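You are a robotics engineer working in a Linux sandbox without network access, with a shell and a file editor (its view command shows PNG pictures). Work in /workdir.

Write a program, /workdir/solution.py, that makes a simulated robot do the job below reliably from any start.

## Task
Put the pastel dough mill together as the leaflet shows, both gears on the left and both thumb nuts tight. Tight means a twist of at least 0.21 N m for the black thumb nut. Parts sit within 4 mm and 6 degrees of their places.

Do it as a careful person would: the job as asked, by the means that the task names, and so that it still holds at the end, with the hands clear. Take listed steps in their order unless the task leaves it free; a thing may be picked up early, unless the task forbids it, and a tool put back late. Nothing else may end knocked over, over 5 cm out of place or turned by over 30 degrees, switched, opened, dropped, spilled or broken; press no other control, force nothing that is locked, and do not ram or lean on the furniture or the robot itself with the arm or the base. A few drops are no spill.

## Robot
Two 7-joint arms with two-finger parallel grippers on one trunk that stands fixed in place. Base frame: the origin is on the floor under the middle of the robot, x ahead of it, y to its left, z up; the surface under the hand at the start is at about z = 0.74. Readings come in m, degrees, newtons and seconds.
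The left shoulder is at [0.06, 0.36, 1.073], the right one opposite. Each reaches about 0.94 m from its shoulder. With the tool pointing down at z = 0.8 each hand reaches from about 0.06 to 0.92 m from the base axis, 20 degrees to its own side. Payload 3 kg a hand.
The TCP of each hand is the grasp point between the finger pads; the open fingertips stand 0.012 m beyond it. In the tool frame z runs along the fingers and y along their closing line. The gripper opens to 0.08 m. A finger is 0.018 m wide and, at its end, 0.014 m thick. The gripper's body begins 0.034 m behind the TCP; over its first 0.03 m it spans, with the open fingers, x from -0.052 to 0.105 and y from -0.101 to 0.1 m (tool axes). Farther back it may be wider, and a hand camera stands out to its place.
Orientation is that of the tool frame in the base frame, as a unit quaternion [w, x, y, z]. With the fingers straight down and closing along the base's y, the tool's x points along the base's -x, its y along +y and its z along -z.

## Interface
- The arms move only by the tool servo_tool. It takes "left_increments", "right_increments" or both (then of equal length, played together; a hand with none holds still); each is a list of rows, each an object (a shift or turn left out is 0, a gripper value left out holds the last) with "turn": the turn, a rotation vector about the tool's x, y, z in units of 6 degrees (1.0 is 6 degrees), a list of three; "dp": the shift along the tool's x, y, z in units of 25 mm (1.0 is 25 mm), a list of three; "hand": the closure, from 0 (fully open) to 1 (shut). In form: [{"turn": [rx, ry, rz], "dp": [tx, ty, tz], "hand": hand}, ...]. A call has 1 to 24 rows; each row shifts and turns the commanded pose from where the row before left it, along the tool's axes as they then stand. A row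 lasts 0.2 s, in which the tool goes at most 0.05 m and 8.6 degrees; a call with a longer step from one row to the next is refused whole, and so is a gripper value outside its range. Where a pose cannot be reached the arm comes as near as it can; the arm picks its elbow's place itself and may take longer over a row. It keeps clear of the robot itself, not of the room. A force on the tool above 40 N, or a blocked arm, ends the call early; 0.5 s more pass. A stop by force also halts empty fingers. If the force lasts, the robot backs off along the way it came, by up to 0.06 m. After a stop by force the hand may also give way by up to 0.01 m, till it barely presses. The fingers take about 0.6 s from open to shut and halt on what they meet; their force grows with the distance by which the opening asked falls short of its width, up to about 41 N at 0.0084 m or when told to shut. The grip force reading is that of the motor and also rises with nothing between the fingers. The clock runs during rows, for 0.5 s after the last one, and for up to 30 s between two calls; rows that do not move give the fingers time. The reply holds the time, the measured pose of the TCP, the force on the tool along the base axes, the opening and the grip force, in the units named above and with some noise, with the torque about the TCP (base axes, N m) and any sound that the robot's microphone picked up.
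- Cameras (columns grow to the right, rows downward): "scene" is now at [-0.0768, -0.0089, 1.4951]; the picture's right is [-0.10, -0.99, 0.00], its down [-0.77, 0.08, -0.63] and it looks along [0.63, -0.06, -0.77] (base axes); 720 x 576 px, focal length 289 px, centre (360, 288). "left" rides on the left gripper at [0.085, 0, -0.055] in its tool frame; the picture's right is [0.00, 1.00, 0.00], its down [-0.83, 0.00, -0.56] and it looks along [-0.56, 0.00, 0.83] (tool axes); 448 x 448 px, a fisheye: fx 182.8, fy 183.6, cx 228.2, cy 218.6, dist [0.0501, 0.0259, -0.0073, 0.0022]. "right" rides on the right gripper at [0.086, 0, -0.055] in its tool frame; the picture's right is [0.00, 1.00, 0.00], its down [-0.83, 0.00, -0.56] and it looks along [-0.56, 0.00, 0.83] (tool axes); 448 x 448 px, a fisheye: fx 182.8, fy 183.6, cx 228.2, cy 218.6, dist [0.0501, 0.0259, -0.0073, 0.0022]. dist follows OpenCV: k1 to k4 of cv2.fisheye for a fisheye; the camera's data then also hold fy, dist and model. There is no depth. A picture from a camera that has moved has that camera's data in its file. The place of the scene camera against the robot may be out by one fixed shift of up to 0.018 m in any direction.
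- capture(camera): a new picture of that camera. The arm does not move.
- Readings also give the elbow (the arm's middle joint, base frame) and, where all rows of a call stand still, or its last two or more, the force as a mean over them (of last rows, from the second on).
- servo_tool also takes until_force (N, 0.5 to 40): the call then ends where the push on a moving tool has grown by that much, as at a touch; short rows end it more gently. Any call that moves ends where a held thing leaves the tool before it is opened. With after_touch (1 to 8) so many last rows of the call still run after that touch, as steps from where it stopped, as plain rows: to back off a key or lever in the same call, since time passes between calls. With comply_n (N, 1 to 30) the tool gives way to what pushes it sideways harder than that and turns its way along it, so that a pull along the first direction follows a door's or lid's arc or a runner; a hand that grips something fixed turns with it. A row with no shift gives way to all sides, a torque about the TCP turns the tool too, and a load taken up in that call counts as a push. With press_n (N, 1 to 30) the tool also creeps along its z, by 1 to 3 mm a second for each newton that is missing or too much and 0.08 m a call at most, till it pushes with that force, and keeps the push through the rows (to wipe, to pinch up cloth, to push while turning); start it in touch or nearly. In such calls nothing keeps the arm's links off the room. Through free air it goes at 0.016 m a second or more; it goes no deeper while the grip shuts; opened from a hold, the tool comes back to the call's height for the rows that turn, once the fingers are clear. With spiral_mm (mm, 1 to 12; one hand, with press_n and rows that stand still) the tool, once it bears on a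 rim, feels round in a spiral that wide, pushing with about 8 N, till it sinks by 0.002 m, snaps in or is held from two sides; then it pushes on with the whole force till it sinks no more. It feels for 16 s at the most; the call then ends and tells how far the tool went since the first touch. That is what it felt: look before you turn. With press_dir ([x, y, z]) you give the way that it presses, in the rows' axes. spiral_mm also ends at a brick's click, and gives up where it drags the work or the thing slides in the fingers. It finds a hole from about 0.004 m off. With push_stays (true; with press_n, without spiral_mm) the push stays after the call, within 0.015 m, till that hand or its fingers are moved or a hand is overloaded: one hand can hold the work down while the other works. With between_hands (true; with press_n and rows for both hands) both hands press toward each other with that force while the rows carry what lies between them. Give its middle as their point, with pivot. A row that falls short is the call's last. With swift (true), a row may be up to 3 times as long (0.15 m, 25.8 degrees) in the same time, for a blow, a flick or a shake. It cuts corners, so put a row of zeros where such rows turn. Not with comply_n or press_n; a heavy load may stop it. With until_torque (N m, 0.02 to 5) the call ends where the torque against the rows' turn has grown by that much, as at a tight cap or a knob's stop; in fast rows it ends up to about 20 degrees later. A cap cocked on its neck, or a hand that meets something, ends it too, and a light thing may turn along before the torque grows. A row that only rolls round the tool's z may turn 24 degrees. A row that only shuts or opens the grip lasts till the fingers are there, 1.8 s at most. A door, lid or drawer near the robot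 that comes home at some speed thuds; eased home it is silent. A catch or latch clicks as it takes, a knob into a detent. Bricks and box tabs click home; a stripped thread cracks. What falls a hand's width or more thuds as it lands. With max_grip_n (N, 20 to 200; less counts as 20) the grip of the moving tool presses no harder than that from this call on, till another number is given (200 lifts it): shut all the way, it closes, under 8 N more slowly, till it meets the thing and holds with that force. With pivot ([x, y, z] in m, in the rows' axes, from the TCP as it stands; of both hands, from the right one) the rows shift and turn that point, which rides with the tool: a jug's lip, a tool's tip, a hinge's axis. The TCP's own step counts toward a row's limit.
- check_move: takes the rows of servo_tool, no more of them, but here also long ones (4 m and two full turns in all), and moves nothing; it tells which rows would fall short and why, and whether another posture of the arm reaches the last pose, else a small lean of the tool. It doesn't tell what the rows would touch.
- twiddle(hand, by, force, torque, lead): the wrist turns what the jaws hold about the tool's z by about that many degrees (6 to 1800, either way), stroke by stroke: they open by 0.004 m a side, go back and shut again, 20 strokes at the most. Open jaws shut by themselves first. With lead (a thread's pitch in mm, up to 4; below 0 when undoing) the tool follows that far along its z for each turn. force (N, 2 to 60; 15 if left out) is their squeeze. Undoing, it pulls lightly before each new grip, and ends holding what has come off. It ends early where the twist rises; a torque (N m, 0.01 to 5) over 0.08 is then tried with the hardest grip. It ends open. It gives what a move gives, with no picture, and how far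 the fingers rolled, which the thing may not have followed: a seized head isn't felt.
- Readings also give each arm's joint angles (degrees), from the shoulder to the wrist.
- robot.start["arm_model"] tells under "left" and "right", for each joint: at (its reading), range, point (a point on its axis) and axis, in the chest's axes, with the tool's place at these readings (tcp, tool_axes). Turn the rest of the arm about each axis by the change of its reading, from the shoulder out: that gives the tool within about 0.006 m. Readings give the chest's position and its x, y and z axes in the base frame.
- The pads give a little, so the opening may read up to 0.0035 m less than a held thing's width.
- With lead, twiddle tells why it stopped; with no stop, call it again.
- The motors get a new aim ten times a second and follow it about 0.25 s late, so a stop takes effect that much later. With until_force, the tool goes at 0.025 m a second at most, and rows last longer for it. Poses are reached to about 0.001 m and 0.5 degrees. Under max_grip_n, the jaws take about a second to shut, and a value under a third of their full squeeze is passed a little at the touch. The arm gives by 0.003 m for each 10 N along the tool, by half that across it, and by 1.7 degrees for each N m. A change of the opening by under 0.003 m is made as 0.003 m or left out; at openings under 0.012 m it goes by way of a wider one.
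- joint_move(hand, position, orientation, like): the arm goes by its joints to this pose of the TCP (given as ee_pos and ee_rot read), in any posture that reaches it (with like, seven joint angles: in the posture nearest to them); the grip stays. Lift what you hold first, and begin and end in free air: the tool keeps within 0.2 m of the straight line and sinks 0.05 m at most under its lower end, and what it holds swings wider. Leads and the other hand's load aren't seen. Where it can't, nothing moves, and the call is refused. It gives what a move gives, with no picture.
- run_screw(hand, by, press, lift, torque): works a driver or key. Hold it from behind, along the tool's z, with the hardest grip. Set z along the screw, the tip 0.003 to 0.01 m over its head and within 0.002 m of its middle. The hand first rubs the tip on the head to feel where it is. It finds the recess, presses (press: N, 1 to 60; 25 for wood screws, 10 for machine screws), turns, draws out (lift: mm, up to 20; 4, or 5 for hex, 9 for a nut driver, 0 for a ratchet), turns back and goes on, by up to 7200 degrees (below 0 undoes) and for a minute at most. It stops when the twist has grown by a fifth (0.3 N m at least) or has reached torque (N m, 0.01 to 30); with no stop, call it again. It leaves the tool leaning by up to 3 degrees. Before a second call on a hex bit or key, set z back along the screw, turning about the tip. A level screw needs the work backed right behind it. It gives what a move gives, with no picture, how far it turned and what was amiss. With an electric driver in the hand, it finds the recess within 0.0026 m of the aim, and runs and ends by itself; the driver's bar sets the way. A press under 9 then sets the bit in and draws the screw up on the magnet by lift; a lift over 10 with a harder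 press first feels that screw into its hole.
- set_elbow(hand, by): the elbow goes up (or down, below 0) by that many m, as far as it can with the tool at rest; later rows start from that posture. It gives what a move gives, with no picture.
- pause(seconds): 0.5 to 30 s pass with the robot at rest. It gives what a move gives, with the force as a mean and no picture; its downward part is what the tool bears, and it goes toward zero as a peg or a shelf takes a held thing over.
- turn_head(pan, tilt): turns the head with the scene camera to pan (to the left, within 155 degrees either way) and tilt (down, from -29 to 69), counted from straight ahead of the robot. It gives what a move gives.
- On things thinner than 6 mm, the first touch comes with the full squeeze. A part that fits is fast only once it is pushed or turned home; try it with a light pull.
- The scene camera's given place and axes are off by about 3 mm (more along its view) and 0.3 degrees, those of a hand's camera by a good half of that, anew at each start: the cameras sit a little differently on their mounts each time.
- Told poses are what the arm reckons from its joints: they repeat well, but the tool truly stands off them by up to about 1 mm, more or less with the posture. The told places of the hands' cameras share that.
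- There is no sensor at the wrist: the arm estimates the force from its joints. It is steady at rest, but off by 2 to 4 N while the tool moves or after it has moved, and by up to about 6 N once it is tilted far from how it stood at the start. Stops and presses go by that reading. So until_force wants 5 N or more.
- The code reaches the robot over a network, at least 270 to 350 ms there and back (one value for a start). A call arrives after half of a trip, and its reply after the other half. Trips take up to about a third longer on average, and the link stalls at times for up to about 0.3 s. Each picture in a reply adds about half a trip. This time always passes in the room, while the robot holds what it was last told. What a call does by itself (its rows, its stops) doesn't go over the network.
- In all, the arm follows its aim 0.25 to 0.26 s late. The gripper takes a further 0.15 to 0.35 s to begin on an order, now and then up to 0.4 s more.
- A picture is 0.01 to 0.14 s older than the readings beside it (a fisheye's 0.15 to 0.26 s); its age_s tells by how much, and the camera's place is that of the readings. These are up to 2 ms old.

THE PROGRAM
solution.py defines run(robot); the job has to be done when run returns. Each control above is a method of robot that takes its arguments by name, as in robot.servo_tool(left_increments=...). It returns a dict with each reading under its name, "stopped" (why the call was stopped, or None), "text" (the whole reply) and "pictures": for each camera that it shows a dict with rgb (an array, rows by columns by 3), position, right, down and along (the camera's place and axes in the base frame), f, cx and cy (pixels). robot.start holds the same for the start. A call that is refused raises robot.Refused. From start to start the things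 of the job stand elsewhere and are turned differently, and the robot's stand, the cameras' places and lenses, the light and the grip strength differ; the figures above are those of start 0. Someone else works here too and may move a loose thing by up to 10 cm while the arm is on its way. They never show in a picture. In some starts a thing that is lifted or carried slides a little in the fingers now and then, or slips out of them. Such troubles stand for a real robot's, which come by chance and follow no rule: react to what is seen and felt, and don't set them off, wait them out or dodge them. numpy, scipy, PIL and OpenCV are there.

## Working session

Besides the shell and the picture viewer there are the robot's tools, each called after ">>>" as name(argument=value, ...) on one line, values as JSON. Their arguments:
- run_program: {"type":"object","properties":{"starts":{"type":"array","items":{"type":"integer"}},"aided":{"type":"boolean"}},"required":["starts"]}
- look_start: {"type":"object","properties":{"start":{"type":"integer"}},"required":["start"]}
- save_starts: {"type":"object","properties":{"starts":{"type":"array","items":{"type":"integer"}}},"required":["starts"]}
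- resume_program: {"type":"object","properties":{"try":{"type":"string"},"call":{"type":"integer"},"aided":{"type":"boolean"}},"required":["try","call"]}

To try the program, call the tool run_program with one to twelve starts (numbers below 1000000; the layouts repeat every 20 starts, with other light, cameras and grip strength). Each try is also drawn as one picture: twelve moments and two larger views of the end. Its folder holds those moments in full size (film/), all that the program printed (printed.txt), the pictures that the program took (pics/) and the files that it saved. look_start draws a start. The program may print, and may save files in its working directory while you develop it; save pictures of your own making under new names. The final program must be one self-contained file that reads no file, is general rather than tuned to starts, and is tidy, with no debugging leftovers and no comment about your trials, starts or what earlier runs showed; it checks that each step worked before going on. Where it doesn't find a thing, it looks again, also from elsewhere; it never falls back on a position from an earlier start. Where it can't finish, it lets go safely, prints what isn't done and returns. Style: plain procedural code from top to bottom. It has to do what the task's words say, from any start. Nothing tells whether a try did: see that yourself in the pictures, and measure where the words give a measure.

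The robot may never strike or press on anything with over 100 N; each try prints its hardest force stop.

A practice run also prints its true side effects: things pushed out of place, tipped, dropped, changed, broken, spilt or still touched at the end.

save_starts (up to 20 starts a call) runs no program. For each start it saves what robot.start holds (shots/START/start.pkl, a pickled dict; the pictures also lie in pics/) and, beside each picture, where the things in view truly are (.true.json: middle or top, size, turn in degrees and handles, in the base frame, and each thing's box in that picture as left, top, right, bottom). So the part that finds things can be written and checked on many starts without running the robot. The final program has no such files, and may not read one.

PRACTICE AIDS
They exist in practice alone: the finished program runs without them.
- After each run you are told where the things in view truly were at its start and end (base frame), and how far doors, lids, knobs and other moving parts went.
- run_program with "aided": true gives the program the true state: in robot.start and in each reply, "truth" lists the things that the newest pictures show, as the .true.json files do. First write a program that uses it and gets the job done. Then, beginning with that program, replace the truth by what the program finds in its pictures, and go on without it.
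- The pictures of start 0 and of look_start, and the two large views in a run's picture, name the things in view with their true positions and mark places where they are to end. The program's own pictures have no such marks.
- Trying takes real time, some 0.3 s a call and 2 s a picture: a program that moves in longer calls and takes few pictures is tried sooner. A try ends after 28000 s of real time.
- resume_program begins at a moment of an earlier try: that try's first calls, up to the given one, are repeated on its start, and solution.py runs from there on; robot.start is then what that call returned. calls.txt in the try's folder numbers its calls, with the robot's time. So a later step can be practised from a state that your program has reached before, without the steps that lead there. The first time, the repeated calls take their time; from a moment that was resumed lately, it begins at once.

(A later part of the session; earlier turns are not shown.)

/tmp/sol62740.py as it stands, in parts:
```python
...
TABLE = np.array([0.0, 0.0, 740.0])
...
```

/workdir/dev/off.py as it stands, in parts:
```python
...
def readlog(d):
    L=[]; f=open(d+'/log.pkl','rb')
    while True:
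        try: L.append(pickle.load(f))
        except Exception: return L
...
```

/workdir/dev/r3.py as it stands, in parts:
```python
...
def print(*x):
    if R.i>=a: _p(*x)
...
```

```bash
cd /workdir && cat src/f_stock.py src/g_grasps.py
```

```text
# ---------------------------------------------------------------- keeping track of things

STOCK = ['top plate', 'hand wheel roller', 'plain roller', 'roller rest', 'flour pan'] + [
    kind for kind in ('thumb nut', 'top bearing', 'bottom bearing', 'spacer block') for _ in range(2)]
FIXTURES = ('frame', 'leaflet', 'plate rest', 'roller rest')
LOOKOUTS = (('left', 420, 300), ('left', 680, 300), ('left', 680, 0),
            ('right', 680, -300), ('right', 420, -300), ('right', 420, 0))


def new_thing(kind, pose=None):
    return SimpleNamespace(kind=kind, pose=pose, seated=False)


def without(things, thing):
    return [other for other in things if other is not thing]


def pass_mark(kind):
    return 0.5 if kind in ('thumb nut', 'top bearing', 'bottom bearing') else 0.42


def survey(yaw):
    """Views of the whole table."""
    return [look_from(hand, shift(x, y, 310) @ turn(-yaw * SIDE[hand] * Z) @ DOWN) for hand, x, y in LOOKOUTS]


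def look_round(place, height):
    """Views of a place from three sides."""
    above = shift(*place[:2], height) @ DOWN
    hand = min(SIDE, key=lambda hand: abs(polar(hand, above)[0] - 540))
    radius, bearing = polar(hand, above)[:2]
    rolls = np.array([110, 0, -110]) * np.copysign(1, polar(hand, tool(hand))[2])
    return [look_from(hand, from_polar(hand, np.clip(radius, 400, 720), bearing, roll, height)) for roll in rolls]


def table_spots():
    spots = grid((600, 0), (500, 800), 4)
    return spots[on_table(spots, 12)]


def find_fixture(kind, views, spots):
    mark, pose = best_match(kind, guesses(kind, views, spots, False, 3), views)
    if mark > pass_mark(kind):
        S.things.append(new_thing(kind, pose))
    return mark > pass_mark(kind)


def find_workplace():
    """Finds the table, the frame and the leaflet, and checks the hand cameras against the frame. Gives the views."""
    views = []
    for yaw in (0, 70):
        views += survey(yaw)
        S.table = find_table(views)
        if find_fixture('frame', [blank_surroundings(view) for view in views], grid((550, 0), 220, 5)):
            break
    else:
        raise Setback('the frame is nowhere to be seen')
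    S.frame = frame = S.things[0]
    spots = table_spots()
    find_fixture('leaflet', among(views, [frame]), spots[spots[:, 0] > frame.pose[0, 3]])
    for hand in ('right', 'left'):
        for x, y, z, yaw in ((-30, 0, 230, 0), (0, 10, 190, -100), (10, -20, 210, 60)):
            views.append(look_from(hand, frame.pose @ shift(x, y * SIDE[hand], z) @ turn(yaw * SIDE[hand] * Z) @ DOWN))
    frame.pose = fit('frame', frame.pose, views, FLAT, (8, 6, 4, 3, 2))
    frame.pose = fit('frame', frame.pose, views, FLAT, (8, 6, 4, 3, 2, 2, 1.5, 1.5, 1.5), mounts=True)
    return views


def in_sight(thing, views):
    points = carry(thing.pose, np.vstack(list(marks(thing.kind).values())))
    sights = [(view['free'], *project(view, points)) for view in views]
    return any(np.mean(distance < np.minimum(lookup(free, pixels), 330)) > 0.8 for free, pixels, distance in sights)


def lose(thing):
    S.things = without(S.things, thing)
    S.missing.append(thing)


def recheck(views, target=None):
    """Fits the target and the loose things in sight anew. Those that are no longer there go missing."""
    all_there = True
    for thing in S.things:
        if thing.seated or thing.kind in FIXTURES or not (thing is target or in_sight(thing, views)):
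            continue
        between = among(views, without(S.things, thing))
        if thing is target or in_sight(thing, between):
            mark, pose = best_match(thing.kind, [thing.pose], between)
            if mark > pass_mark(thing.kind):
                thing.pose = pose
            else:
                lose(thing)
                all_there = False
    return all_there


def search(views):
    """Looks for the missing things in these views."""
    views = among([blank_surroundings(view) for view in views], S.things)
    spots = table_spots()
    spots = spots[height_map([thing for thing in S.things if thing.kind == 'leaflet'], 8)[map_cells(spots)] == 0]
    if S.mishap:
        tops = spots + height_map(S.things, 0)[map_cells(spots)][:, None] * Z
        spots = np.vstack([spots, tops[tops[:, 2] > 0]])
    for thing in sorted(S.missing, key=lambda thing: STOCK.index(thing.kind)):
        mark, pose = best_match(thing.kind, guesses(thing.kind, views, spots, S.mishap, 3), views)
        if mark > pass_mark(thing.kind):
            found = [new_thing(thing.kind, pose)]
            if thing.kind == 'top plate' and abs(pose[2, 3] - 14) < 2:
                S.things = [other for other in S.things if other.kind != 'plate rest']
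                found.append(new_thing('plate rest', shift(z=-14) @ pose))
            S.missing, S.things, views = without(S.missing, thing), S.things + found, among(views, found)


def take_stock():
    """Looks for the missing things: round where they were last, then all over the table."""
    for thing in S.missing:
        if thing.pose is not None and any(thing is other for other in S.missing):
            place, thing.pose = carry(thing.pose, middle(thing.kind)), None
            views = look_round(place, 190)
            recheck(views)
            search(views)
    for yaw in (70, 0):
        if any(thing.kind not in FIXTURES for thing in S.missing):
            views = survey(yaw)
            recheck(views)
            search(views)


# ---------------------------------------------------------------- choosing a grasp

# For each part: its width in the fingers, heights of the grasp over its foot, shifts toward the hand's camera.
FITTING_HOLDS = {
    'flour pan': (56, (20,), (14, 20, 26)),
    'bottom bearing': (21, (19,), (0,)),
    'spacer block': (21, (37,), (0,)),
    'top bearing': (14, (36.5,), (0,)),
    'plain roller': (40, (0, 4), range(-26, 51, 8)),
    'hand wheel roller': (40, (0, 4), range(-26, 51, 8)),
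    'top plate': (58, (5, 14), (0, -10, 10, -20, 20)),
    'thumb nut': (31, (23,), (0,)),
}
BLOCKS = ('bottom bearing', 'spacer block', 'top bearing')


def suits(kind, grasp, width):
    """Whether the hand, at this pose in a part's frame, meets the part with its pads alone."""
    points = carry(inv(grasp), cloud(kind, 2.0))
    return not inside(PALM + WRIST, points - 3 * Z).any() and not inside(fingers(width + 2), points).any()


@lru_cache(None)
def fitting_holds(kind):
    """Grasps from above with which a part can go into the frame: (cost, tool pose in the part's frame, width)."""
    width, heights, shifts = FITTING_HOLDS[kind]
    leans = (0,) if kind == 'thumb nut' else (0, -8, 8, -16, 16, -24, 24)
    holds = [(abs(lean) / 8 + abs(x) / 20 + (z - heights[0]) / 6,
              shift(z=z) @ turn(flip * Z) @ DOWN @ shift(x) @ turn(lean * Y), width)
             for z, x, lean, flip in product(heights, shifts, leans, (0, 180))]
    return [hold for hold in holds if suits(kind, *hold[1:])]


@lru_cache(None)
def moving_holds(kind):
    """Grasps from all sides, for standing a part up or for taking it to a better place."""
    height = {'top bearing': 11, 'thumb nut': 18.5}.get(kind, middle(kind)[2])
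    widths = {0: 21, 180: 21, 90: 36, 270: 36} if kind in BLOCKS else dict.fromkeys((0, 180), FITTING_HOLDS[kind][0])
    reach = {'top plate': 80, 'flour pan': 40}.get(kind, 40 * (kind in ROLLERS))
    leans = range(-32, 33, 8) if kind in ROLLERS + ('top plate',) else range(0, 360, 8)
    holds = []
    for (yaw, width), x, lean, back in product(widths.items(), range(-reach, reach + 1, 20), leans, (0, 4, 8, 11)):
        grasp = shift(x, 0, height) @ turn(yaw * Z) @ DOWN @ turn(lean * Y) @ shift(z=-back)
        for cost, _ in ways_down(kind, inv(grasp))[:1] if suits(kind, grasp, width) else ():
            holds.append((cost + back / 8 + abs(x) / 20 + (width == 36), grasp, width))
    return holds


def stances(part):
    """Poses that all describe the part as it lies, each with a cost."""
    T = part.pose
    if part.kind in ROLLERS:
        level = T @ turn(-np.degrees(np.arctan2(T[2, 1], T[2, 2])) * X)
        return [(abs(roll) / 12, level @ turn(roll * X)) for roll in (0, -8, 8, -16, 16, -24, 24)]
    if part.kind == 'thumb nut' and abs(T[2, 2]) < 0.95:
        T = T @ turn(np.degrees(np.arctan2(T[2, 1], T[2, 0])) * Z)
        return [(0, T), (0, T @ turn(180 * Z))]
    return [(0, T @ A) for A in alike(part.kind)]


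def way_in(T):
    """The way back from a grasp: as nearly straight up as the fingers allow."""
    way = Z - T[2, 1] * T[:3, 1]
    return way / norm(way)


def can_grasp(heights, hand, T, width):
    return all(headroom(heights, arm_points(hand, shift(*back * way_in(T)) @ T, width)) > 1.2 for back in (0, 20, 50))


def drop_at(heights, hand, T, width):
    """How far above the pose T the hand has to let go."""
    return max(0, 2 - headroom(heights, arm_points(hand, T, width + 8)))


def ways_down(kind, grip):
    """The poses in which a part so held can be let go on the table, with their costs. Upright costs least."""
    found = []
    turns = alike(kind)[::6] if kind == 'thumb nut' else alike(kind)
    for lying, A, tip in product(ways_to_lie(kind, True)[-1:] if kind in ROLLERS else ways_to_lie(kind, True),
                                 turns, (0, -6, 6, -12, 12)):
        pose = lying @ A @ inv(grip) @ turn(tip * Y) @ grip
        if (pose @ inv(grip))[2, 2] < -0.55:
            pose = resting(kind, pose)
            if carry(pose @ inv(grip), hand_points(50))[:, 2].min() > 1:
                found.append((10 * (1 - lying[2, 2]) + abs(tip) / 6, pose))
    return sorted(found, key=lambda way: way[0])


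def grasps(part, holds):
    """The grasps among holds that an arm could make on the part as it lies."""
    found = []
    for (stance_cost, pose), (cost, grasp, width) in product(stances(part), holds):
        T = pose @ grasp
        for hand in SIDE if T[2, 2] < -0.55 and abs(T[2, 1]) < 0.5 else ():
            if strain(hand, T) < MOST_STRAIN:
                cost_there = strain(hand, T) + norm(tool(hand)[:2, 3] - T[:2, 3]) / 1500 + 3 * (1 + T[2, 2])
                found.append(SimpleNamespace(cost=cost + stance_cost + cost_there, hand=hand, pose=pose,
                                             grasp=grasp, width=width, then=[]))
    return found


def first_workable(part, plans):
    """The cheapest plan that leaves the hand room round the part and that the arm can carry out."""
    tight, wide = (height_map(without(S.things, part), margin) for margin in (3, 9))
    roomy = []
    for plan in sorted(plans, key=lambda plan: plan.cost):
        T = plan.pose @ plan.grasp
        for heights, gap, cost in ((wide, 10, 0), (tight, 8, 1.5), (tight, 4, 3)):
            if len(roomy) < 60 and can_grasp(heights, plan.hand, T, min(80, plan.width + 2 * gap)):
                plan.opening, plan.cost = min(80, plan.width + 2 * gap), plan.cost + cost
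                roomy.append(plan)
                break
    for plan in sorted(roomy, key=lambda plan: plan.cost)[:20]:
        T = plan.pose @ plan.grasp
        park(OTHER[plan.hand])
        if within_reach(plan.hand, [shift(z=150) @ T, T, shift(z=150) @ T] + plan.then):
            return plan
    return None


def plan_fitting(part, step):
    """A grasp with which the part can go straight to its seat."""
    tight, wide = (height_map(without(S.things, part), margin) for margin in (2, 6))
    drops, plans = {}, []
    for plan in grasps(part, fitting_holds(part.kind)):
        T, key = S.frame.pose @ step.seat @ shift(z=step.thread) @ plan.grasp, (plan.hand, id(plan.grasp))
        if key not in drops:
            drops[key] = [drop_at(heights, plan.hand, T, plan.width) for heights in (tight, wide)]
        drop, wary_drop = drops[key]
        if drop < step.slack - 1 and strain(plan.hand, T) < MOST_STRAIN:
            plan.cost += strain(plan.hand, T) + 2 * (wary_drop > step.slack)
            plan.then = [shift(z=max(drop, 190 - T[2, 3])) @ T, shift(z=drop) @ T]
            plans.append(plan)
    return first_workable(part, plans)


def plan_moving(part):
    """A grasp with which the part can be set down elsewhere, as nearly upright as may be."""
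    return first_workable(part, grasps(part, moving_holds(part.kind)))
```

```bash
cd /workdir && cat src/h_handling.py src/i_job.py; cat build.sh dev/log.py
```

```text
# ---------------------------------------------------------------- handling the parts

NUT_TORQUE = 0.3
PROBES = [(0, 0), (0, 0), (1.2, 0), (-1.2, 0), (0, 1), (0, -1), (2.4, 0), (-2.4, 0),
          (1.2, 1.2), (-1.2, -1.2), (1.2, -1.2), (-1.2, 1.2), (3.6, 0), (-3.6, 0)]


def pick_up(part, plan):
    """Looks at the part from close by, once more just before the hand goes down, and takes it."""
    hand, part.pose = plan.hand, plan.pose
    T = part.pose @ plan.grasp
    camera_side = np.r_[(T @ shift(85, 0, -55) - T)[:2, 3], 0]
    first = shift(*-0.8 * camera_side) @ T
    views = [look_from(hand, first if strain(hand, first) < MOST_STRAIN else shift(*0.6 * camera_side) @ T)]
    set_opening(hand, plan.opening)
    views.append(look_from(hand, shift(*80 * way_in(T)) @ T))
    if not recheck(views, part):
        raise Setback('not everything lies where it was seen')
    T = part.pose @ plan.grasp
    if not can_grasp(height_map(without(S.things, part), 2), hand, T, plan.opening):
        raise Setback('the hand has no room at the %s' % part.kind)
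    for back, stride in ((50, 5), (12, 5), (4, 4), (0, 2)):
        if not ease(hand, shift(*back * way_in(T)) @ T, stride):
            lose(part)
            raise Setback('the hand touched something on its way to the %s' % part.kind)
    set_opening(hand, 0)
    views = among([look(hand)], without(S.things, part))
    T = views[0]['tool']
    centred = T @ shift(y=-carry(inv(T) @ part.pose, plan.grasp[:3, 3])[1]) @ inv(T) @ part.pose
    pose = fit(part.kind, centred, views, (0.01, 0.5, 0.3, 0.01, 0.01, 3), about=T)
    if abs(opening(hand) - plan.width) > 4 or grade(part.kind, pose, views) < 0.25:
        lose(part)
        raise Setback('the fingers did not get the %s as planned' % part.kind)
    part.hand, part.width, part.grip = hand, opening(hand), inv(T) @ pose
    S.things, S.held = without(S.things, part), part


def check_grip(view):
    """Brings the grip up to date if the held part has slid or turned between the pads."""
    part, views = S.held, among([view], S.things)
    pose = view['tool'] @ part.grip
    centre = carry(part.grip, middle(part.kind)) * (extent(part.kind) < 100)
    sight = inv(S.camera_to_tool[part.hand])[:3, 3] - centre
    about = view['tool'] @ shift(*centre) @ turn(np.degrees(np.arctan2(-sight[2], sight[0])) * Y)
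    unmoved = grade(part.kind, fit(part.kind, pose, views, (0.05, 0.3, 0.1, 0.1, 0.1, 1), (1.5, 1.5), about), views)
    found = []
    for nearer in range(-12, 13, 3):
        T = nudged(pose, np.r_[nearer, np.zeros(5)], about)
        T = sweep(part.kind, T, views, (0, 0, 11, 0, min(21, 1500 / extent(part.kind)), 0), about)
        T = fit(part.kind, T, views, (1, 0.3, 3, 0.1, 5, 2), about=about)
        found.append((grade(part.kind, T, views) - 0.005 * apart(part.kind, T, pose), T))
    mark, T = max(found, key=lambda match: match[0])
    if mark > unmoved + 0.07:
        part.grip = inv(view['tool']) @ T


def let_go(pose):
    """Opens the fingers a little; the part is then expected at this pose."""
    part, S.held = S.held, None
    part.pose = pose
    S.things.append(part)
    set_opening(part.hand, part.width + 8)


def set_aside():
    """Sets the held part down on a free spot, upright if it can."""
    part, hand = S.held, S.held.hand
    spots = grid((600, 0), (400, 600), 20)
    spots = spots[on_table(spots, 50 + extent(part.kind) / 2)]
    near, far, room = (height_map(S.things, margin) for margin in (8, 30, 110))
    spots = spots[near[map_cells(spots)] == 0]
    costs = norm(spots - tool(hand)[:3, 3]) / 100 + 2 * (room[map_cells(spots)] > 60)
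    costs += np.abs(norm(spots[:, :2] - (60, 360 * SIDE[hand])) - 560) / 100
    for _, lying in ways_down(part.kind, part.grip)[:4]:
        lying, options = shift(*-carry(lying, middle(part.kind))[:2]) @ lying, []
        for k, yaw in product(np.argsort(costs)[:400], range(0, 360, 30)):
            pose = shift(*spots[k]) @ turn(yaw * Z) @ lying
            T = pose @ inv(part.grip)
            if (len(options) < 80 and strain(hand, T) < 2 and not far[map_cells(carry(pose, cloud(part.kind, 4.0)))].any()
                    and headroom(near, arm_points(hand, T, part.width + 8)) > 0.5):
                options.append((costs[k] + strain(hand, T) + norm(turn_of(inv(T) @ tool(hand))) / 90, pose, T))
        for _, pose, T in sorted(options, key=lambda option: option[0])[:12]:
            if within_reach(hand, [shift(z=100) @ T, T]):
                travel(hand, T)
                ease(hand, shift(z=5) @ T) and ease(hand, shift(z=-2) @ T, 1.5)
                return let_go(resting(part.kind, tool(hand) @ part.grip))
    raise Setback('there is no free spot for the %s' % part.kind)


def aim_at_seat(step, views):
    """Takes a new view of the frame and the held part, and gives the pose of the seat as the camera sees it."""
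    part = S.held
    view = look(part.hand)
    check_grip(view)
    seated = [thing for thing in S.things if thing.seated]
    views += among([view], seated + [new_thing(part.kind, view['tool'] @ part.grip)])
    frame = fit('frame', S.frame.pose, views[-2:], (2, 2, 1, 0.1, 0.1, 0.5), about=S.frame.pose @ step.seat)
    return frame @ step.seat


def lower_into(step):
    """Lowers the held part into its seat, feeling for the way in if it meets a rim. Gives the pose of the seat."""
    part, hand, views = S.held, S.held.hand, []
    heights = height_map(S.things, 2)
    travel(hand, S.frame.pose @ step.seat @ inv(part.grip))
    for probe in [None] + PROBES:
        seat = aim_at_seat(step, views)
        goal = seat @ shift(z=step.thread) @ inv(part.grip)
        drop = drop_at(heights, hand, S.frame.pose @ step.seat @ inv(seat) @ goal, part.width)
        askew = norm(part.grip[:2, 2]) > 0.06 or norm(part.grip[:2, 3]) > 2.5 or part.grip[2, 3] > 29
        if drop > step.slack or (askew and part.kind == 'thumb nut'):
            raise Setback('the %s has slid too far in the fingers' % part.kind)
        if probe is None:
            if not (ease(hand, shift(z=tool(hand)[2, 3] - goal[2, 3]) @ goal) and ease(hand, shift(z=step.entry + 10) @ goal)):
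                raise Setback('the %s touched something above its seat' % part.kind)
            continue
        goal = shift(*seat[:3, :3] @ np.r_[probe, 0]) @ goal
        end = drop or -4
        stages = [(step.entry + 6, 5), (step.entry + 3, 3), (max(step.entry - 6, end), 1)]
        stages += [(end + 8, 5), (end, 2)] if step.entry - 6 > end else []
        all(ease(hand, shift(z=height) @ goal, stride) for height, stride in stages)
        if tool(hand)[2, 3] - goal[2, 3] < step.slack:
            return seat
        follow(hand, line(tool(hand), shift(z=goal[2, 3] + step.entry + 10 - tool(hand)[2, 3]) @ tool(hand), 6, 2))
    raise Setback('the %s does not go into its seat' % part.kind)


def tighten(nut, seat):
    """Turns a nut down on its stud till it is tight, taking it afresh after each spell of turning."""
    hand = nut.hand
    for _ in range(6):
        tight = call('twiddle', hand=hand, by=1800, force=15, torque=NUT_TORQUE, lead=1.25)['stopped']
        radius, bearing, roll = polar(hand, shift(*seat[:3, 3]) @ shift(*-tool(hand)[:3, 3]) @ tool(hand))[:3]
        ease(hand, from_polar(hand, radius, bearing, roll, 164))
        views = among([look(hand)], without(S.things, nut))
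        pose = sweep(nut.kind, seat @ shift(z=3.5), views, (0, 0, 7, 0, 0, 0))
        nut.pose = fit(nut.kind, pose, views, (0.05, 0.05, 3, 0.1, 0.1, 0.1))
        if grade(nut.kind, nut.pose, views) < 0.3:
            lose(nut)
            S.mishap = True
            raise Setback('the thumb nut has left its stud')
        if 'torque asked for' in (tight or ''):
            return
    raise Setback('the thumb nut does not come tight')


def check_seat(part, seat):
    """Looks at a part from two sides to see that it sits in its seat."""
    radius, bearing, roll = polar(part.hand, tool(part.hand))[:3]
    rolls = np.clip(roll, -95, 95) + np.array([50, -50]) * np.copysign(1, roll)
    views = [look_from(part.hand, from_polar(part.hand, radius, bearing, roll, 170)) for roll in rolls]
    views = among(views, without(S.things, part))
    pose = fit(part.kind, seat, views, (3, 3, 3, 1, 1, 2))
    if grade(part.kind, pose, views) < 0.42 or apart(part.kind, pose, seat) > 4:
        lose(part)
        S.mishap = True
        raise Setback('the %s is not in its seat' % part.kind)
    part.pose, part.seated = seat, True


def fit_part(step):
    """One go at a step. Tells whether it is done; if not, the part has been set down in a better way."""
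    seat = S.frame.pose @ step.seat
    parts = [thing for thing in S.things if thing.kind == step.kind and not thing.seated]
    parts.sort(key=lambda part: norm(part.pose[:3, 3] - seat[:3, 3]))
    for part in parts:
        if apart(part.kind, part.pose, seat @ shift(z=step.thread / 2)) < 4 + step.thread / 2:
            part.hand = min(SIDE, key=lambda hand: abs(polar(hand, seat @ DOWN)[0] - 540))
            above = from_polar(part.hand, *polar(part.hand, seat @ DOWN)[:2], 0, 164)
            look_from(part.hand, above)
            set_opening(part.hand, 48)
            if step.thread and not ease(part.hand, above):
                raise Setback('the hand touched something on its way to the thumb nut')
        else:
            plan = plan_fitting(part, step)
            if not plan:
                continue
            pick_up(part, plan)
            seat = lower_into(step)
            let_go(seat @ shift(z=step.thread))
        if step.thread:
            tighten(part, seat)
        check_seat(part, S.frame.pose @ step.seat)
        return True
    for part in parts:
        plan = plan_moving(part)
        if plan:
            pick_up(part, plan)
            set_aside()
            return False
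    for part in parts:
        lose(part)
    raise Setback('no %s can be got hold of' % step.kind)


def recover():
    """Frees the hands after a setback and finds out where things are."""
    if S.held:
        set_aside()
    for hand in SIDE:
        if tool(hand)[2, 3] < 200:
            set_opening(hand, min(80, opening(hand) + 8))
            follow(hand, line(tool(hand), shift(z=200 - tool(hand)[2, 3]) @ tool(hand), 20, 2))
    take_stock()


# ---------------------------------------------------------------- the job

def step(kind, x, y, z, yaw, entry, slack, thread=0.0):
    """A part's seat in the frame, how high above it the way gets narrow, how high above it the part may be let go,
    and how far it has to be screwed down."""
    return SimpleNamespace(kind=kind, seat=shift(x, y, z) @ turn(yaw * Z), entry=entry, slack=slack, thread=thread)


STEPS = [
    step('flour pan', 0, 0, 8, -90, 3, 2),
    step('bottom bearing', 0, 75, 40, 0, 88, 73),
    step('bottom bearing', 0, -75, 40, 0, 88, 73),
    step('hand wheel roller', 0, 0, 62, -90, 7, 4),
    step('spacer block', 0, 75, 62, 0, 66, 51),
    step('spacer block', 0, -75, 62, 0, 66, 51),
    step('plain roller', 0, 0, 104, -90, 7, 4),
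    step('top bearing', 0, 75, 104, 0, 24, 9),
    step('top bearing', 0, -75, 104, 0, 24, 9),
    step('top plate', 0, 0, 128, -90, 19, 3),
    step('thumb nut', -22, 75, 136, 0, 0, 3.5, 7.5),
    step('thumb nut', 22, -75, 136, 0, 0, 3.5, 7.5),
]


def do_step(step):
    """Has several goes at a step. Tells whether it is done."""
    shaken = bool(S.missing)
    for _ in range(12):
        try:
            if shaken:
                recover()
            shaken = False
            if fit_part(step):
                return True
        except Setback as setback:
            print('%.0f s: %s' % (S.read['clock'], setback))
            shaken = True
    return False


def run(robot):
    S.robot, S.read, S.held, S.mishap = robot, dict(robot.start), None, False
    S.things, S.missing = [], [new_thing(kind) for kind in STOCK]
    S.rays, S.table_tone, S.mount = {}, {}, {hand: np.eye(4) for hand in SIDE}
    S.camera_to_tool = {hand: inv(told_pose(robot.start['pictures'][hand])) @ tool(hand) for hand in SIDE}
    to_do = list(STEPS)
    try:
        search(find_workplace())
        while to_do and do_step(to_do[0]):
            to_do.pop(0)
        if S.held:
            set_aside()
        for hand in SIDE:
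            park(hand)
    except Setback as setback:
        print('Setback:', setback)
    print('Not done: ' + ', '.join(step.kind for step in to_do) if to_do else 'The mill is together.')
#!/bin/bash
# build.sh [extra files...]  -> solution.py
cd /workdir; cat src/*.py "$@" > solution.py; python3 -m py_compile solution.py && wc -l solution.py


# ---- development only: logs every reply
import pickle as _pk, time as _tm
_run = run
def run(robot):
    f = open('log.pkl', 'wb')
    def strip(r):
        r = dict(r); r['pictures'] = {c: {k: v for k, v in p.items() if k != 'rgb'} for c, p in (r.get('pictures') or {}).items()}
        return r
    _pk.dump(('start', {}, strip(robot.start)), f)
    class W:
        start = robot.start; Refused = robot.Refused
        def __getattr__(s, n):
            def g(**kw):
                try: r = getattr(robot, n)(**kw)
                except robot.Refused as e:
                    _pk.dump((n, kw, str(e)), f); f.flush(); raise
                _pk.dump((n, kw, strip(r)), f); f.flush(); return r
            return g
    t0, c0 = _tm.time(), _tm.process_time()
    try: _run(W())
    finally: print('real %.0f cpu %.0f' % (_tm.time() - t0, _tm.process_time() - c0))
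```

```bash
cd /workdir; cat dev/off.py dev/replay.py dev/r3.py dev/calls.py dev/t7.py dev/t8.py; ls runs; nproc
```

```text
import os
os.environ['OMP_NUM_THREADS']=os.environ['OPENBLAS_NUM_THREADS']='1'
"""offline helpers"""
import sys,pickle,json,glob,os,time
_src=''.join(open(f).read() for f in sorted(glob.glob('/workdir/src/[a-y]_*.py')))
_fn='/tmp/sol%d.py'%(len(_src)); open(_fn,'w').write(_src)
exec(compile(_src,_fn,'exec'))
np.set_printoptions(precision=2,suppress=True,linewidth=200)
def reset():
    S.rays={}; S.table_tone={}; S.mount={h:np.eye(4) for h in('left','right')}; S.things=[]; S.table=None
reset()
def toolT(r,h):
    q=r[h+'_ee_rot']; T=shift(*(np.array(r[h+'_ee_pos'])*1000-TABLE)); T[:3,:3]=Rotation.from_quat([*q[1:],q[0]]).as_matrix(); return T
def oldview(path,h):
    d=pickle.load(open(path,'rb')); return make_view(h,d['pic'],toolT(d['r'],h),d['r'][h+'_width']*1000)
def truepose(t):
    k=t['name']; c=np.array(t['centre'])*1000-TABLE; y=t['yaw']
    if k in('bottom bearing','spacer block','top bearing'): return k,shift(c[0],c[1],0)@turn((y+90)*Z)
    if k=='black thumb nut': return 'thumb nut',shift(c[0],c[1],0)
    if k=='top plate': return k,shift(c[0],c[1],14)@turn(y*Z)
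    if k=='wooden rest': return 'plate rest',shift(c[0],c[1],0)@turn(y*Z)
    if k=='plain roller': return k,shift(*c)@turn(y*Z)@shift(6.5)
    if k=='hand wheel roller': return k,shift(*c)@turn(y*Z)@turn(-t['tilt']*Y)@shift(-17)
    if k=='leaflet': return k,shift(c[0],c[1],0)@turn(y*Z)@shift(0,-97,5)@turn(61*X)
    return k,shift(c[0],c[1],0)@turn(y*Z)
def tile(ims,nc,out):
    ims=list(ims)
    while len(ims)%nc: ims.append(ims[0]*0)
    cv2.imwrite(out,np.vstack([np.hstack(ims[i:i+nc]) for i in range(0,len(ims),nc)]))
def overlay(v,items,crop=None,size=448):
    im=np.clip(255*(v['lens']['rgb'][...,::-1]/220.)**0.8,0,255).astype(np.uint8)
    c,h=np.array([228.,218]),224
    if crop is not None:
        p,d=project(v,crop[0][None].astype(float)); c=p[0]; h=max(12,crop[1]*183/d[0])
    s=size/2/h; A=np.array([[-s,0,size/2+s*c[0]],[0,-s,size/2+s*c[1]]])
    im=cv2.warpAffine(im,A,(size,size),flags=cv2.INTER_CUBIC)
    for k,T in items:
        for p in edge_points(v,k,T)[1]@A[:,:2].T+A[:,2]: cv2.circle(im,(int(p[0]*16),int(p[1]*16)),10,(255,0,0),-1,cv2.LINE_AA,4)
    return im
def cmap(v):
    pal=np.array([[0,200,0],[0,0,255],[0,220,255],[255,0,255],[255,255,255],[30,100,170]],np.float32)
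    return np.clip(np.nan_to_num(v['colours'][...,:6])@pal*(v['free']>50)[...,None],0,255).astype(np.uint8)[::-1,::-1]
def desc(T): return f"{T[:3,3].round(1)} yaw {np.degrees(np.arctan2(T[1,0],T[0,0])):.1f} up {T[2,:3].round(2)}"
def readlog(d):
    L=[]; f=open(d+'/log.pkl','rb')
    while True:
        try: L.append(pickle.load(f))
        except Exception: return L
def withpics(d):
    """log entries with rgb filled in lazily: returns log and dict index->png path"""
    L=readlog(d); files=sorted(glob.glob(d+'/pics/*.png'),key=lambda p:int(os.path.basename(p).split('_')[0])); files=[p for p in files if not os.path.basename(p).startswith('000')]
    idx=[i for i,(n,kw,r) in enumerate(L) if i and not isinstance(r,str) and r.get('pictures')]
    return L,dict(zip(idx,files))
def logviews(d,only=None):
    L,P=withpics(d); rd={}; out=[]; S.camera_to_tool={h:inv(told_pose(L[0][2]['pictures'][h]))@toolT(L[0][2],h) for h in SIDE}
    for i,(n,kw,r) in enumerate(L):
        if isinstance(r,str): continue
        rd.update(r)
        if i in P and (only is None or not out or i in only):
            h=kw['camera']; pic=dict(r['pictures'][h],rgb=cv2.imread(P[i])[...,::-1])
            v=make_view(h,pic,rd[h+'_width']*1000); v['truth']=r.get('truth'); v['call']=i; out.append(v)
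    return out
def alltruth(V):
    seen={}
    for v in V:
        for t in v['truth'] or []:
            k,T=truepose(t)
            if not any(k==a and norm(T[:3,3]-B[:3,3])<8 for a,B in seen.values()): seen[len(seen)]=(k,T)
    return list(seen.values())
"""replay(dir, hooks): runs the code that made a log against its logged replies"""
exec(open('/workdir/dev/off.py').read())
class Done(BaseException): pass
class Fake:
    class Refused(Exception): pass
    def __init__(s,d,stop=None):
        s.L,s.P=withpics(d); s.start=s.L[0][2]; s.i=0; s.stop=stop
    def __getattr__(s,n):
        def g(**kw):
            s.i+=1
            if s.i>=len(s.L) or (s.stop and s.i>=s.stop): raise Done('end')
            m,k,r=s.L[s.i]
            if m!=n: raise Done('diverged at %d: %s vs logged %s'%(s.i,n,m))
            if isinstance(r,str): raise s.Refused(r)
            if s.i in s.P:
                h=k['camera']; r=dict(r,pictures={h:dict(r['pictures'][h],rgb=cv2.imread(s.P[s.i])[...,::-1])})
            return r
        return g
def wrap(name,after=None,before=None):
    f=globals()[name]
    def g(*a,**k):
        if before: before(*a,**k)
        r=f(*a,**k)
        if after: after(r,*a,**k)
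        return r
    globals()[name]=g
def replay(d,stop=None):
    global R
    R=Fake(d,stop)
    try: run(R)
    except Done as e: print(e)
def own(d):
    exec(open(d+'/solution.py').read().split('# ---- development only')[0],globals())
def six(T): return np.r_[T[:3,3],turn_of(T)].round(1)
def quiet(d,stop=None):
    import io,contextlib
    with contextlib.redirect_stdout(io.StringIO()): replay(d,stop)
def at(d,t):
    for i,(n,k,r) in enumerate(readlog(d)):
        if not isinstance(r,str) and r.get('clock',0)>=t: return i
"""story of a run: dev/r3.py dir t0 t1 [picture calls]"""
exec(open('/workdir/dev/replay.py').read())
d=sys.argv[1]; own(d); a,b=at(d,float(sys.argv[2])),at(d,float(sys.argv[3])); want=[int(x) for x in sys.argv[4:]]; ims=[]
def say(*x):
    if R.i>=a: print(R.i,*x)
def plan(r,part,*k):
    if r: say('plan',part.kind,r.hand,'cost %.1f'%r.cost,'lean %.0f'%angle(-Z,(r.pose@r.grasp)[:3,2]),'grasp',r.grasp[:3,3].round(),'direct' if r.then else 'move',desc(part.pose))
wrap('first_workable',plan)
g0=[0]
def cg(r,view):
    p=S.held; c=shift(*carry(g0[0],middle(p.kind))); dd=six(inv(c)@p.grip@inv(g0[0])@c)
    if np.abs(dd).max()>0: say('slide',p.kind,dd)
wrap('check_grip',cg,lambda v: g0.__setitem__(0,S.held.grip.copy()))
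wrap('lose',lambda r,t: say('lose',t.kind,desc(t.pose)))
def bm(r,kind,poses,views):
    if r[0]<0.55: say('  match',kind,'%.2f'%r[0],'' if r[1] is None else desc(r[1]))
wrap('best_match',bm)
def lk(v,hand):
    if R.i in want:
        it=[(t.kind,t.pose) for t in S.things if t.kind!='leaflet']+([(S.held.kind,v['tool']@S.held.grip)] if S.held else [])
        im=overlay(v,[],size=560) if os.environ.get('RAW') else overlay(v,it,size=560); cv2.putText(im,str(R.i),(2,14),0,0.5,(0,255,255),1); ims.append(im)
wrap('look',lk)
def ez(r,hand,goal,*k):
    if not r: say('  stop',hand,'miss',(tool(hand)-goal)[:3,3].round(1),S.read[hand+'_wrist_force'],'at',(inv(S.frame.pose)@tool(hand))[:3,3].round(1))
wrap('ease',ez)
_p=print
def print(*x):
    if R.i>=a: _p(*x)
replay(d,b)
if ims: tile(ims,3,'viz/a.png')
exec(open('/workdir/dev/off.py').read())
L=readlog(sys.argv[1]); a,b=int(sys.argv[2]),int(sys.argv[3]); rd={}
for i,(n,kw,r) in enumerate(L):
    if isinstance(r,str):
        print(i,n,'REFUSED',r[:150]); continue
    rd.update(r)
    if a<=i<b:
        h=kw.get('camera') or kw.get('hand') or next((k.split('_')[0] for k in kw if k.endswith('increments')),'left')
        T=toolT(rd,h); rows=kw.get(h+'_increments',[])
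        print(i,n[:5],h[0],len(rows),'g' if 'until_force' in kw else '',rd.get('clock'),T[:3,3].round(1),'yaw%.1f'%np.degrees(np.arctan2(-T[1,0],-T[0,0])),'ln%.1f'%angle(-Z,T[:3,2]),'w%.1f'%(rd[h+'_width']*1000),rd[h+'_wrist_force'],(r.get('stopped') or '')[20:75],r['text'][:70] if n=='check_move' else '')
exec(open('/workdir/dev/off.py').read())
def setpose(h,T):
    S.read[h+'_ee_pos']=(T[:3,3]+TABLE)/1000; S.read[h+'_ee_rot']=np.roll(Rotation.from_matrix(T[:3,:3]).as_quat(),1); S.read[h+'_width']=0.08
park=lambda h:None; within_reach=lambda h,p:True
for s in map(int,sys.argv[1:]):
    reset(); S.read={}; S.held=None
    for h in SIDE: setpose(h,shift(400,620*SIDE[h],350)@DOWN)
    L=readlog(f'runs/010_start{s}'); F,_=pickle.load(open(f'runs/010_start{s}/cal.pkl','rb'))
    tr=alltruth([dict(truth=r.get('truth')) for n,k,r in L if not isinstance(r,str)])
    S.frame=new_thing('frame',F); S.things=[S.frame]+[new_thing(k,T) for k,T in tr if k in SHAPES]
    out=[]; t0=time.time()
    for st in STEPS:
        parts=sorted([t for t in S.things if t.kind==st.kind and not t.seated],key=lambda part: norm(part.pose[:3, 3] - (S.frame.pose @ st.seat)[:3, 3]))
        for p in parts:
            pl=plan_fitting(p,st)
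            if pl: break
        if pl:
            T=pl.pose@pl.grasp; dr=(pl.then[1]-F@st.seat@pl.grasp)[2,3]
            out.append(f"{st.kind[:5]}:{pl.hand[0]} c{pl.cost:.1f}"+(f" lean{angle(-Z,T[:3,2]):.0f}/{angle(-Z,pl.grasp[:3,2]):.0f}" if angle(-Z,T[:3,2])>5 or angle(-Z,pl.grasp[:3,2])>5 else '')+(f" g{(pl.opening-pl.width)/2:.0f}" if pl.opening-pl.width<20 else '')+(f" d{dr:.0f}" if dr and s==20 else ''))
            setpose(pl.hand,pl.then[0]); setpose(OTHER[pl.hand],shift(400,-620*SIDE[pl.hand],350)@DOWN)
        else:
            pl=plan_moving(p); out.append(f"{st.kind[:5]}:MOVE {pl and round(pl.cost,1)}")
        p.pose=F@st.seat; p.seated=True
    print(s,' '.join(out),'%.0fs'%(time.time()-t0),flush=True)
exec(open('/workdir/dev/off.py').read())
pal={GREEN:(0,160,0),RED:(0,0,255),GOLD:(0,200,255),BLACK:(0,0,0),PALE:(255,255,255),WOOD:(40,100,160),STEEL:(200,120,120),HOLE:(128,128,128),SPACE:(190,190,190)}
ims=[]
for s in map(int,sys.argv[1:]):
    L=readlog(f'runs/010_start{s}'); F,_=pickle.load(open(f'runs/010_start{s}/cal.pkl','rb'))
    tr=alltruth([dict(truth=r.get('truth')) for n,k,r in L if not isinstance(r,str)])
    print(s,[(k[:6],(inv(F)@T)[:2,3].round(),round(np.degrees(np.arctan2(T[1,0],T[0,0])))) for k,T in tr if k in('top plate','hand wheel roller')])
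    im=np.full((500,600,3),150,np.uint8); P=[]
    for k,T in tr+[('frame',F)]:
        if k not in SHAPES: continue
        for so in SHAPES[k]:
            for p in carry(inv(F)@T,skin(so,1.2 if k!='leaflet' else 6)): P.append((p[2] if so[0]!=SPACE else -1,p[0],p[1],so[0]))
    for z,x,y,c in sorted(P):
        r,cc=int(250-x/1.2),int(300-y/1.2)
        if 0<=r<500 and 0<=cc<600: im[r,cc]=np.array(pal[c])*(0.6 if z>100 else 1)
    cv2.putText(im,f'{s}',(2,14),0,0.5,(255,0,0),1); im[-1]=0; im[:,-1]=0; ims.append(im)
tile(ims,3,'viz/tops.png')
002_start1
003_start0
004_start0
005_start0
006_start0
006_start7
007_start0
008_start0
009_start0
010_start20
010_start21
010_start22
010_start23
010_start24
010_start25
010_start26
010_start27
010_start28
010_start29
010_start30
010_start31
011_start22
011_start24
012_start20
012_start21
012_start23
012_start25
012_start26
012_start27
012_start32
012_start33
012_start34
012_start35
012_start36
012_start37
2
```

```bash
cd /workdir && ls runs/012_start25 runs/012_start25/film; cat runs/012_start25/printed.txt; cat runs/012_start20/printed.txt; python3 dev/t8.py 20 21 23 25 26 27
```

```text
runs/012_start25:
calls.txt
film
film.png
log.pkl
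pics
printed.txt
solution.py

runs/012_start25/film:
00_0s.png
01_43s.png
02_111s.png
03_155s.png
04_219s.png
05_308s.png
06_385s.png
07_530s.png
08_724s.png
09_898s.png
10_1049s.png
11_1163s.png
283 s: the flour pan does not go into its seat
290 s: the flour pan slipped out of the fingers
436 s: the flour pan does not go into its seat
570 s: the flour pan does not go into its seat
706 s: the flour pan does not go into its seat
843 s: the flour pan does not go into its seat
880 s: the flour pan slipped out of the fingers
1028 s: the flour pan does not go into its seat
1076 s: the flour pan touched something above its seat
1115 s: the flour pan slipped out of the fingers
1158 s: the flour pan slipped out of the fingers
Not done: flour pan, bottom bearing, bottom bearing, hand wheel roller, spacer block, spacer block, plain roller, top bearing, top bearing, top plate, thumb nut, thumb nut
real 1178 cpu 99
288 s: the hand wheel roller slipped out of the fingers
352 s: not everything lies where it was seen
592 s: not everything lies where it was seen
Not done: hand wheel roller, spacer block, spacer block, plain roller, top bearing, top bearing, top plate, thumb nut, thumb nut
real 659 cpu 63
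20 [('hand w', array([111., -67.]), 97), ('top pl', array([-129.,   -3.]), -91)]
21 [('hand w', array([ 130., -145.]), 59), ('top pl', array([-155.,  -25.]), -84)]
23 [('hand w', array([  91., -295.]), 58), ('top pl', array([-132.,   39.]), -81)]
25 [('hand w', array([ 105., -101.]), 41), ('top pl', array([-142.,  -16.]), -91)]
26 [('hand w', array([  16., -275.]), -55), ('top pl', array([-132.,   -0.]), -90)]
27 [('hand w', array([  93., -302.]), -106), ('top pl', array([-134.,   36.]), -85)]
```

View /workdir/viz/tops.png

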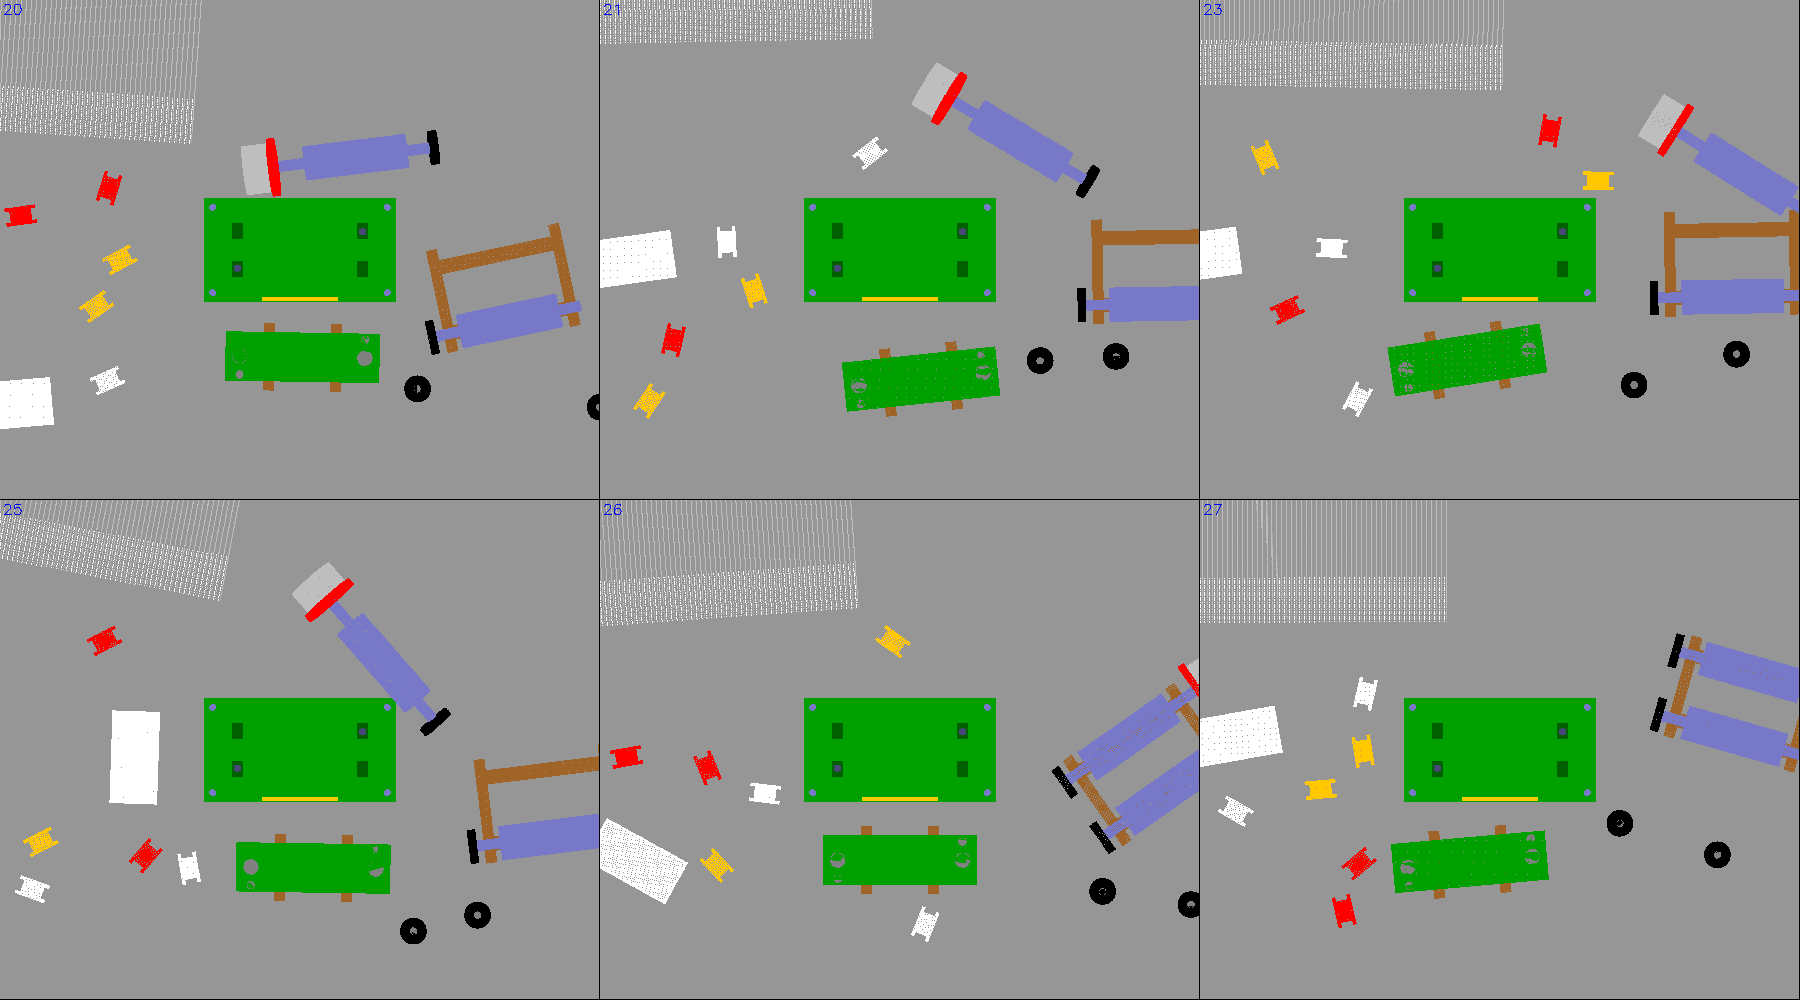

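```bash
cd /workdir && python3 dev/r3.py runs/012_start25 60 215 2>&1 | tail -40; python3 - <<'E'
exec(open('/workdir/dev/off.py').read())
L=readlog('runs/012_start25')
last=None
for i,(n,k,r) in enumerate(L[:200]):
    if not isinstance(r,str) and r.get('truth') and n=='capture':
        for t in r['truth']:
            if t['name']=='flour pan': print(i,k,(np.array(t['centre'])*1000-TABLE).round(1),t['yaw'],t.get('tilt'))
E
```

```text
32 plan flour pan right cost 3.8 lean 16 grasp [42. -0. 19.] move [500.7 250.5  -0.1] yaw 177.9 up [0. 0. 1.]
52 plan flour pan left cost 0.9 lean 0 grasp [-14.   0.  20.] direct [500.6 260.7   0. ] yaw -179.8 up [0. 0. 1.]
72   stop left miss [-0.2 -1.4  7.7] [0.1, -2.7, -0.5] at [-0.4 12.5 33.1]
77   stop left miss [ 0.  -1.4  7.3] [0.5, -1.5, -0.5] at [-0.2 12.6 32.7]
82   stop left miss [ 0.5 -0.8  7. ] [-0.9, -2.8, -0.1] at [ 0.4 12.  32.3]
end
3 {'camera': 'left'} [500. 249.  11.] 178.0 0
5 {'camera': 'left'} [500. 249.  11.] 178.0 0
7 {'camera': 'left'} [500. 249.  11.] 178.0 0
10 {'camera': 'right'} [500. 249.  11.] 178.0 0
12 {'camera': 'right'} [500. 249.  11.] 178.0 0
14 {'camera': 'right'} [500. 249.  11.] 178.0 0
16 {'camera': 'right'} [500. 249.  11.] 178.0 0
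18 {'camera': 'right'} [500. 249.  11.] 178.0 0
21 {'camera': 'right'} [500. 249.  11.] 178.0 0
25 {'camera': 'left'} [500. 249.  11.] 178.0 0
27 {'camera': 'left'} [500. 249.  11.] 178.0 0
30 {'camera': 'left'} [500. 249.  11.] 178.0 0
35 {'camera': 'right'} [500. 249.  11.] 178.0 0
38 {'camera': 'right'} [500. 249.  11.] 178.0 0
44 {'camera': 'right'} [500. 250.  11.] 177.0 0
54 {'camera': 'left'} [501. 260.  11.] 179.0 0
57 {'camera': 'left'} [501. 260.  11.] 179.0 0
63 {'camera': 'left'} [501. 260.  11.] 179.0 0
65 {'camera': 'left'} [507.  65. 171.] 89.0 0
69 {'camera': 'left'} [509.  63.  32.] 89.0 0
74 {'camera': 'left'} [508.  63.  32.] 90.0 0
79 {'camera': 'left'} [508.  63.  32.] 90.0 1
84 {'camera': 'left'} [508.  62.  32.] 90.0 3
88 {'camera': 'left'} [508.  62.  32.] 90.0 2
93 {'camera': 'left'} [509.  62.  32.] 90.0 3
98 {'camera': 'left'} [507.  62.  31.] 90.0 3
103 {'camera': 'left'} [508.  62.  32.] 90.0 3
106 {'camera': 'left'} [508.  62.  32.] 90.0 2
111 {'camera': 'left'} [509.  62.  32.] 90.0 3
115 {'camera': 'left'} [507.  63.  32.] 90.0 2
120 {'camera': 'left'} [507.  62.  31.] 90.0 3
125 {'camera': 'left'} [510.  63.  32.] 90.0 0
130 {'camera': 'left'} [507.  60.  32.] 90.0 3
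138 {'camera': 'left'} [560. 280.  11.] 91.0 0
140 {'camera': 'left'} [560. 280.  11.] 91.0 0
142 {'camera': 'left'} [560. 280.  11.] 91.0 0
145 {'camera': 'left'} [560. 280.  11.] 91.0 0
148 {'camera': 'left'} [560. 280.  11.] 91.0 0
154 {'camera': 'left'} [560. 280.  11.] 90.0 0
156 {'camera': 'left'} [509.  63. 171.] 90.0 0
160 {'camera': 'left'} [508.  63.  31.] 90.0 0
165 {'camera': 'left'} [508.  63.  32.] 90.0 0
170 {'camera': 'left'} [508.  63.  31.] 90.0 1
175 {'camera': 'left'} [508.  62.  31.] 90.0 2
179 {'camera': 'left'} [508.  62.  32.] 90.0 2
184 {'camera': 'left'} [509.  62.  32.] 90.0 3
189 {'camera': 'left'} [507.  62.  32.] 90.0 3
194 {'camera': 'left'} [508.  61.  31.] 90.0 3
197 {'camera': 'left'} [508.  62.  31.] 90.0 3
```

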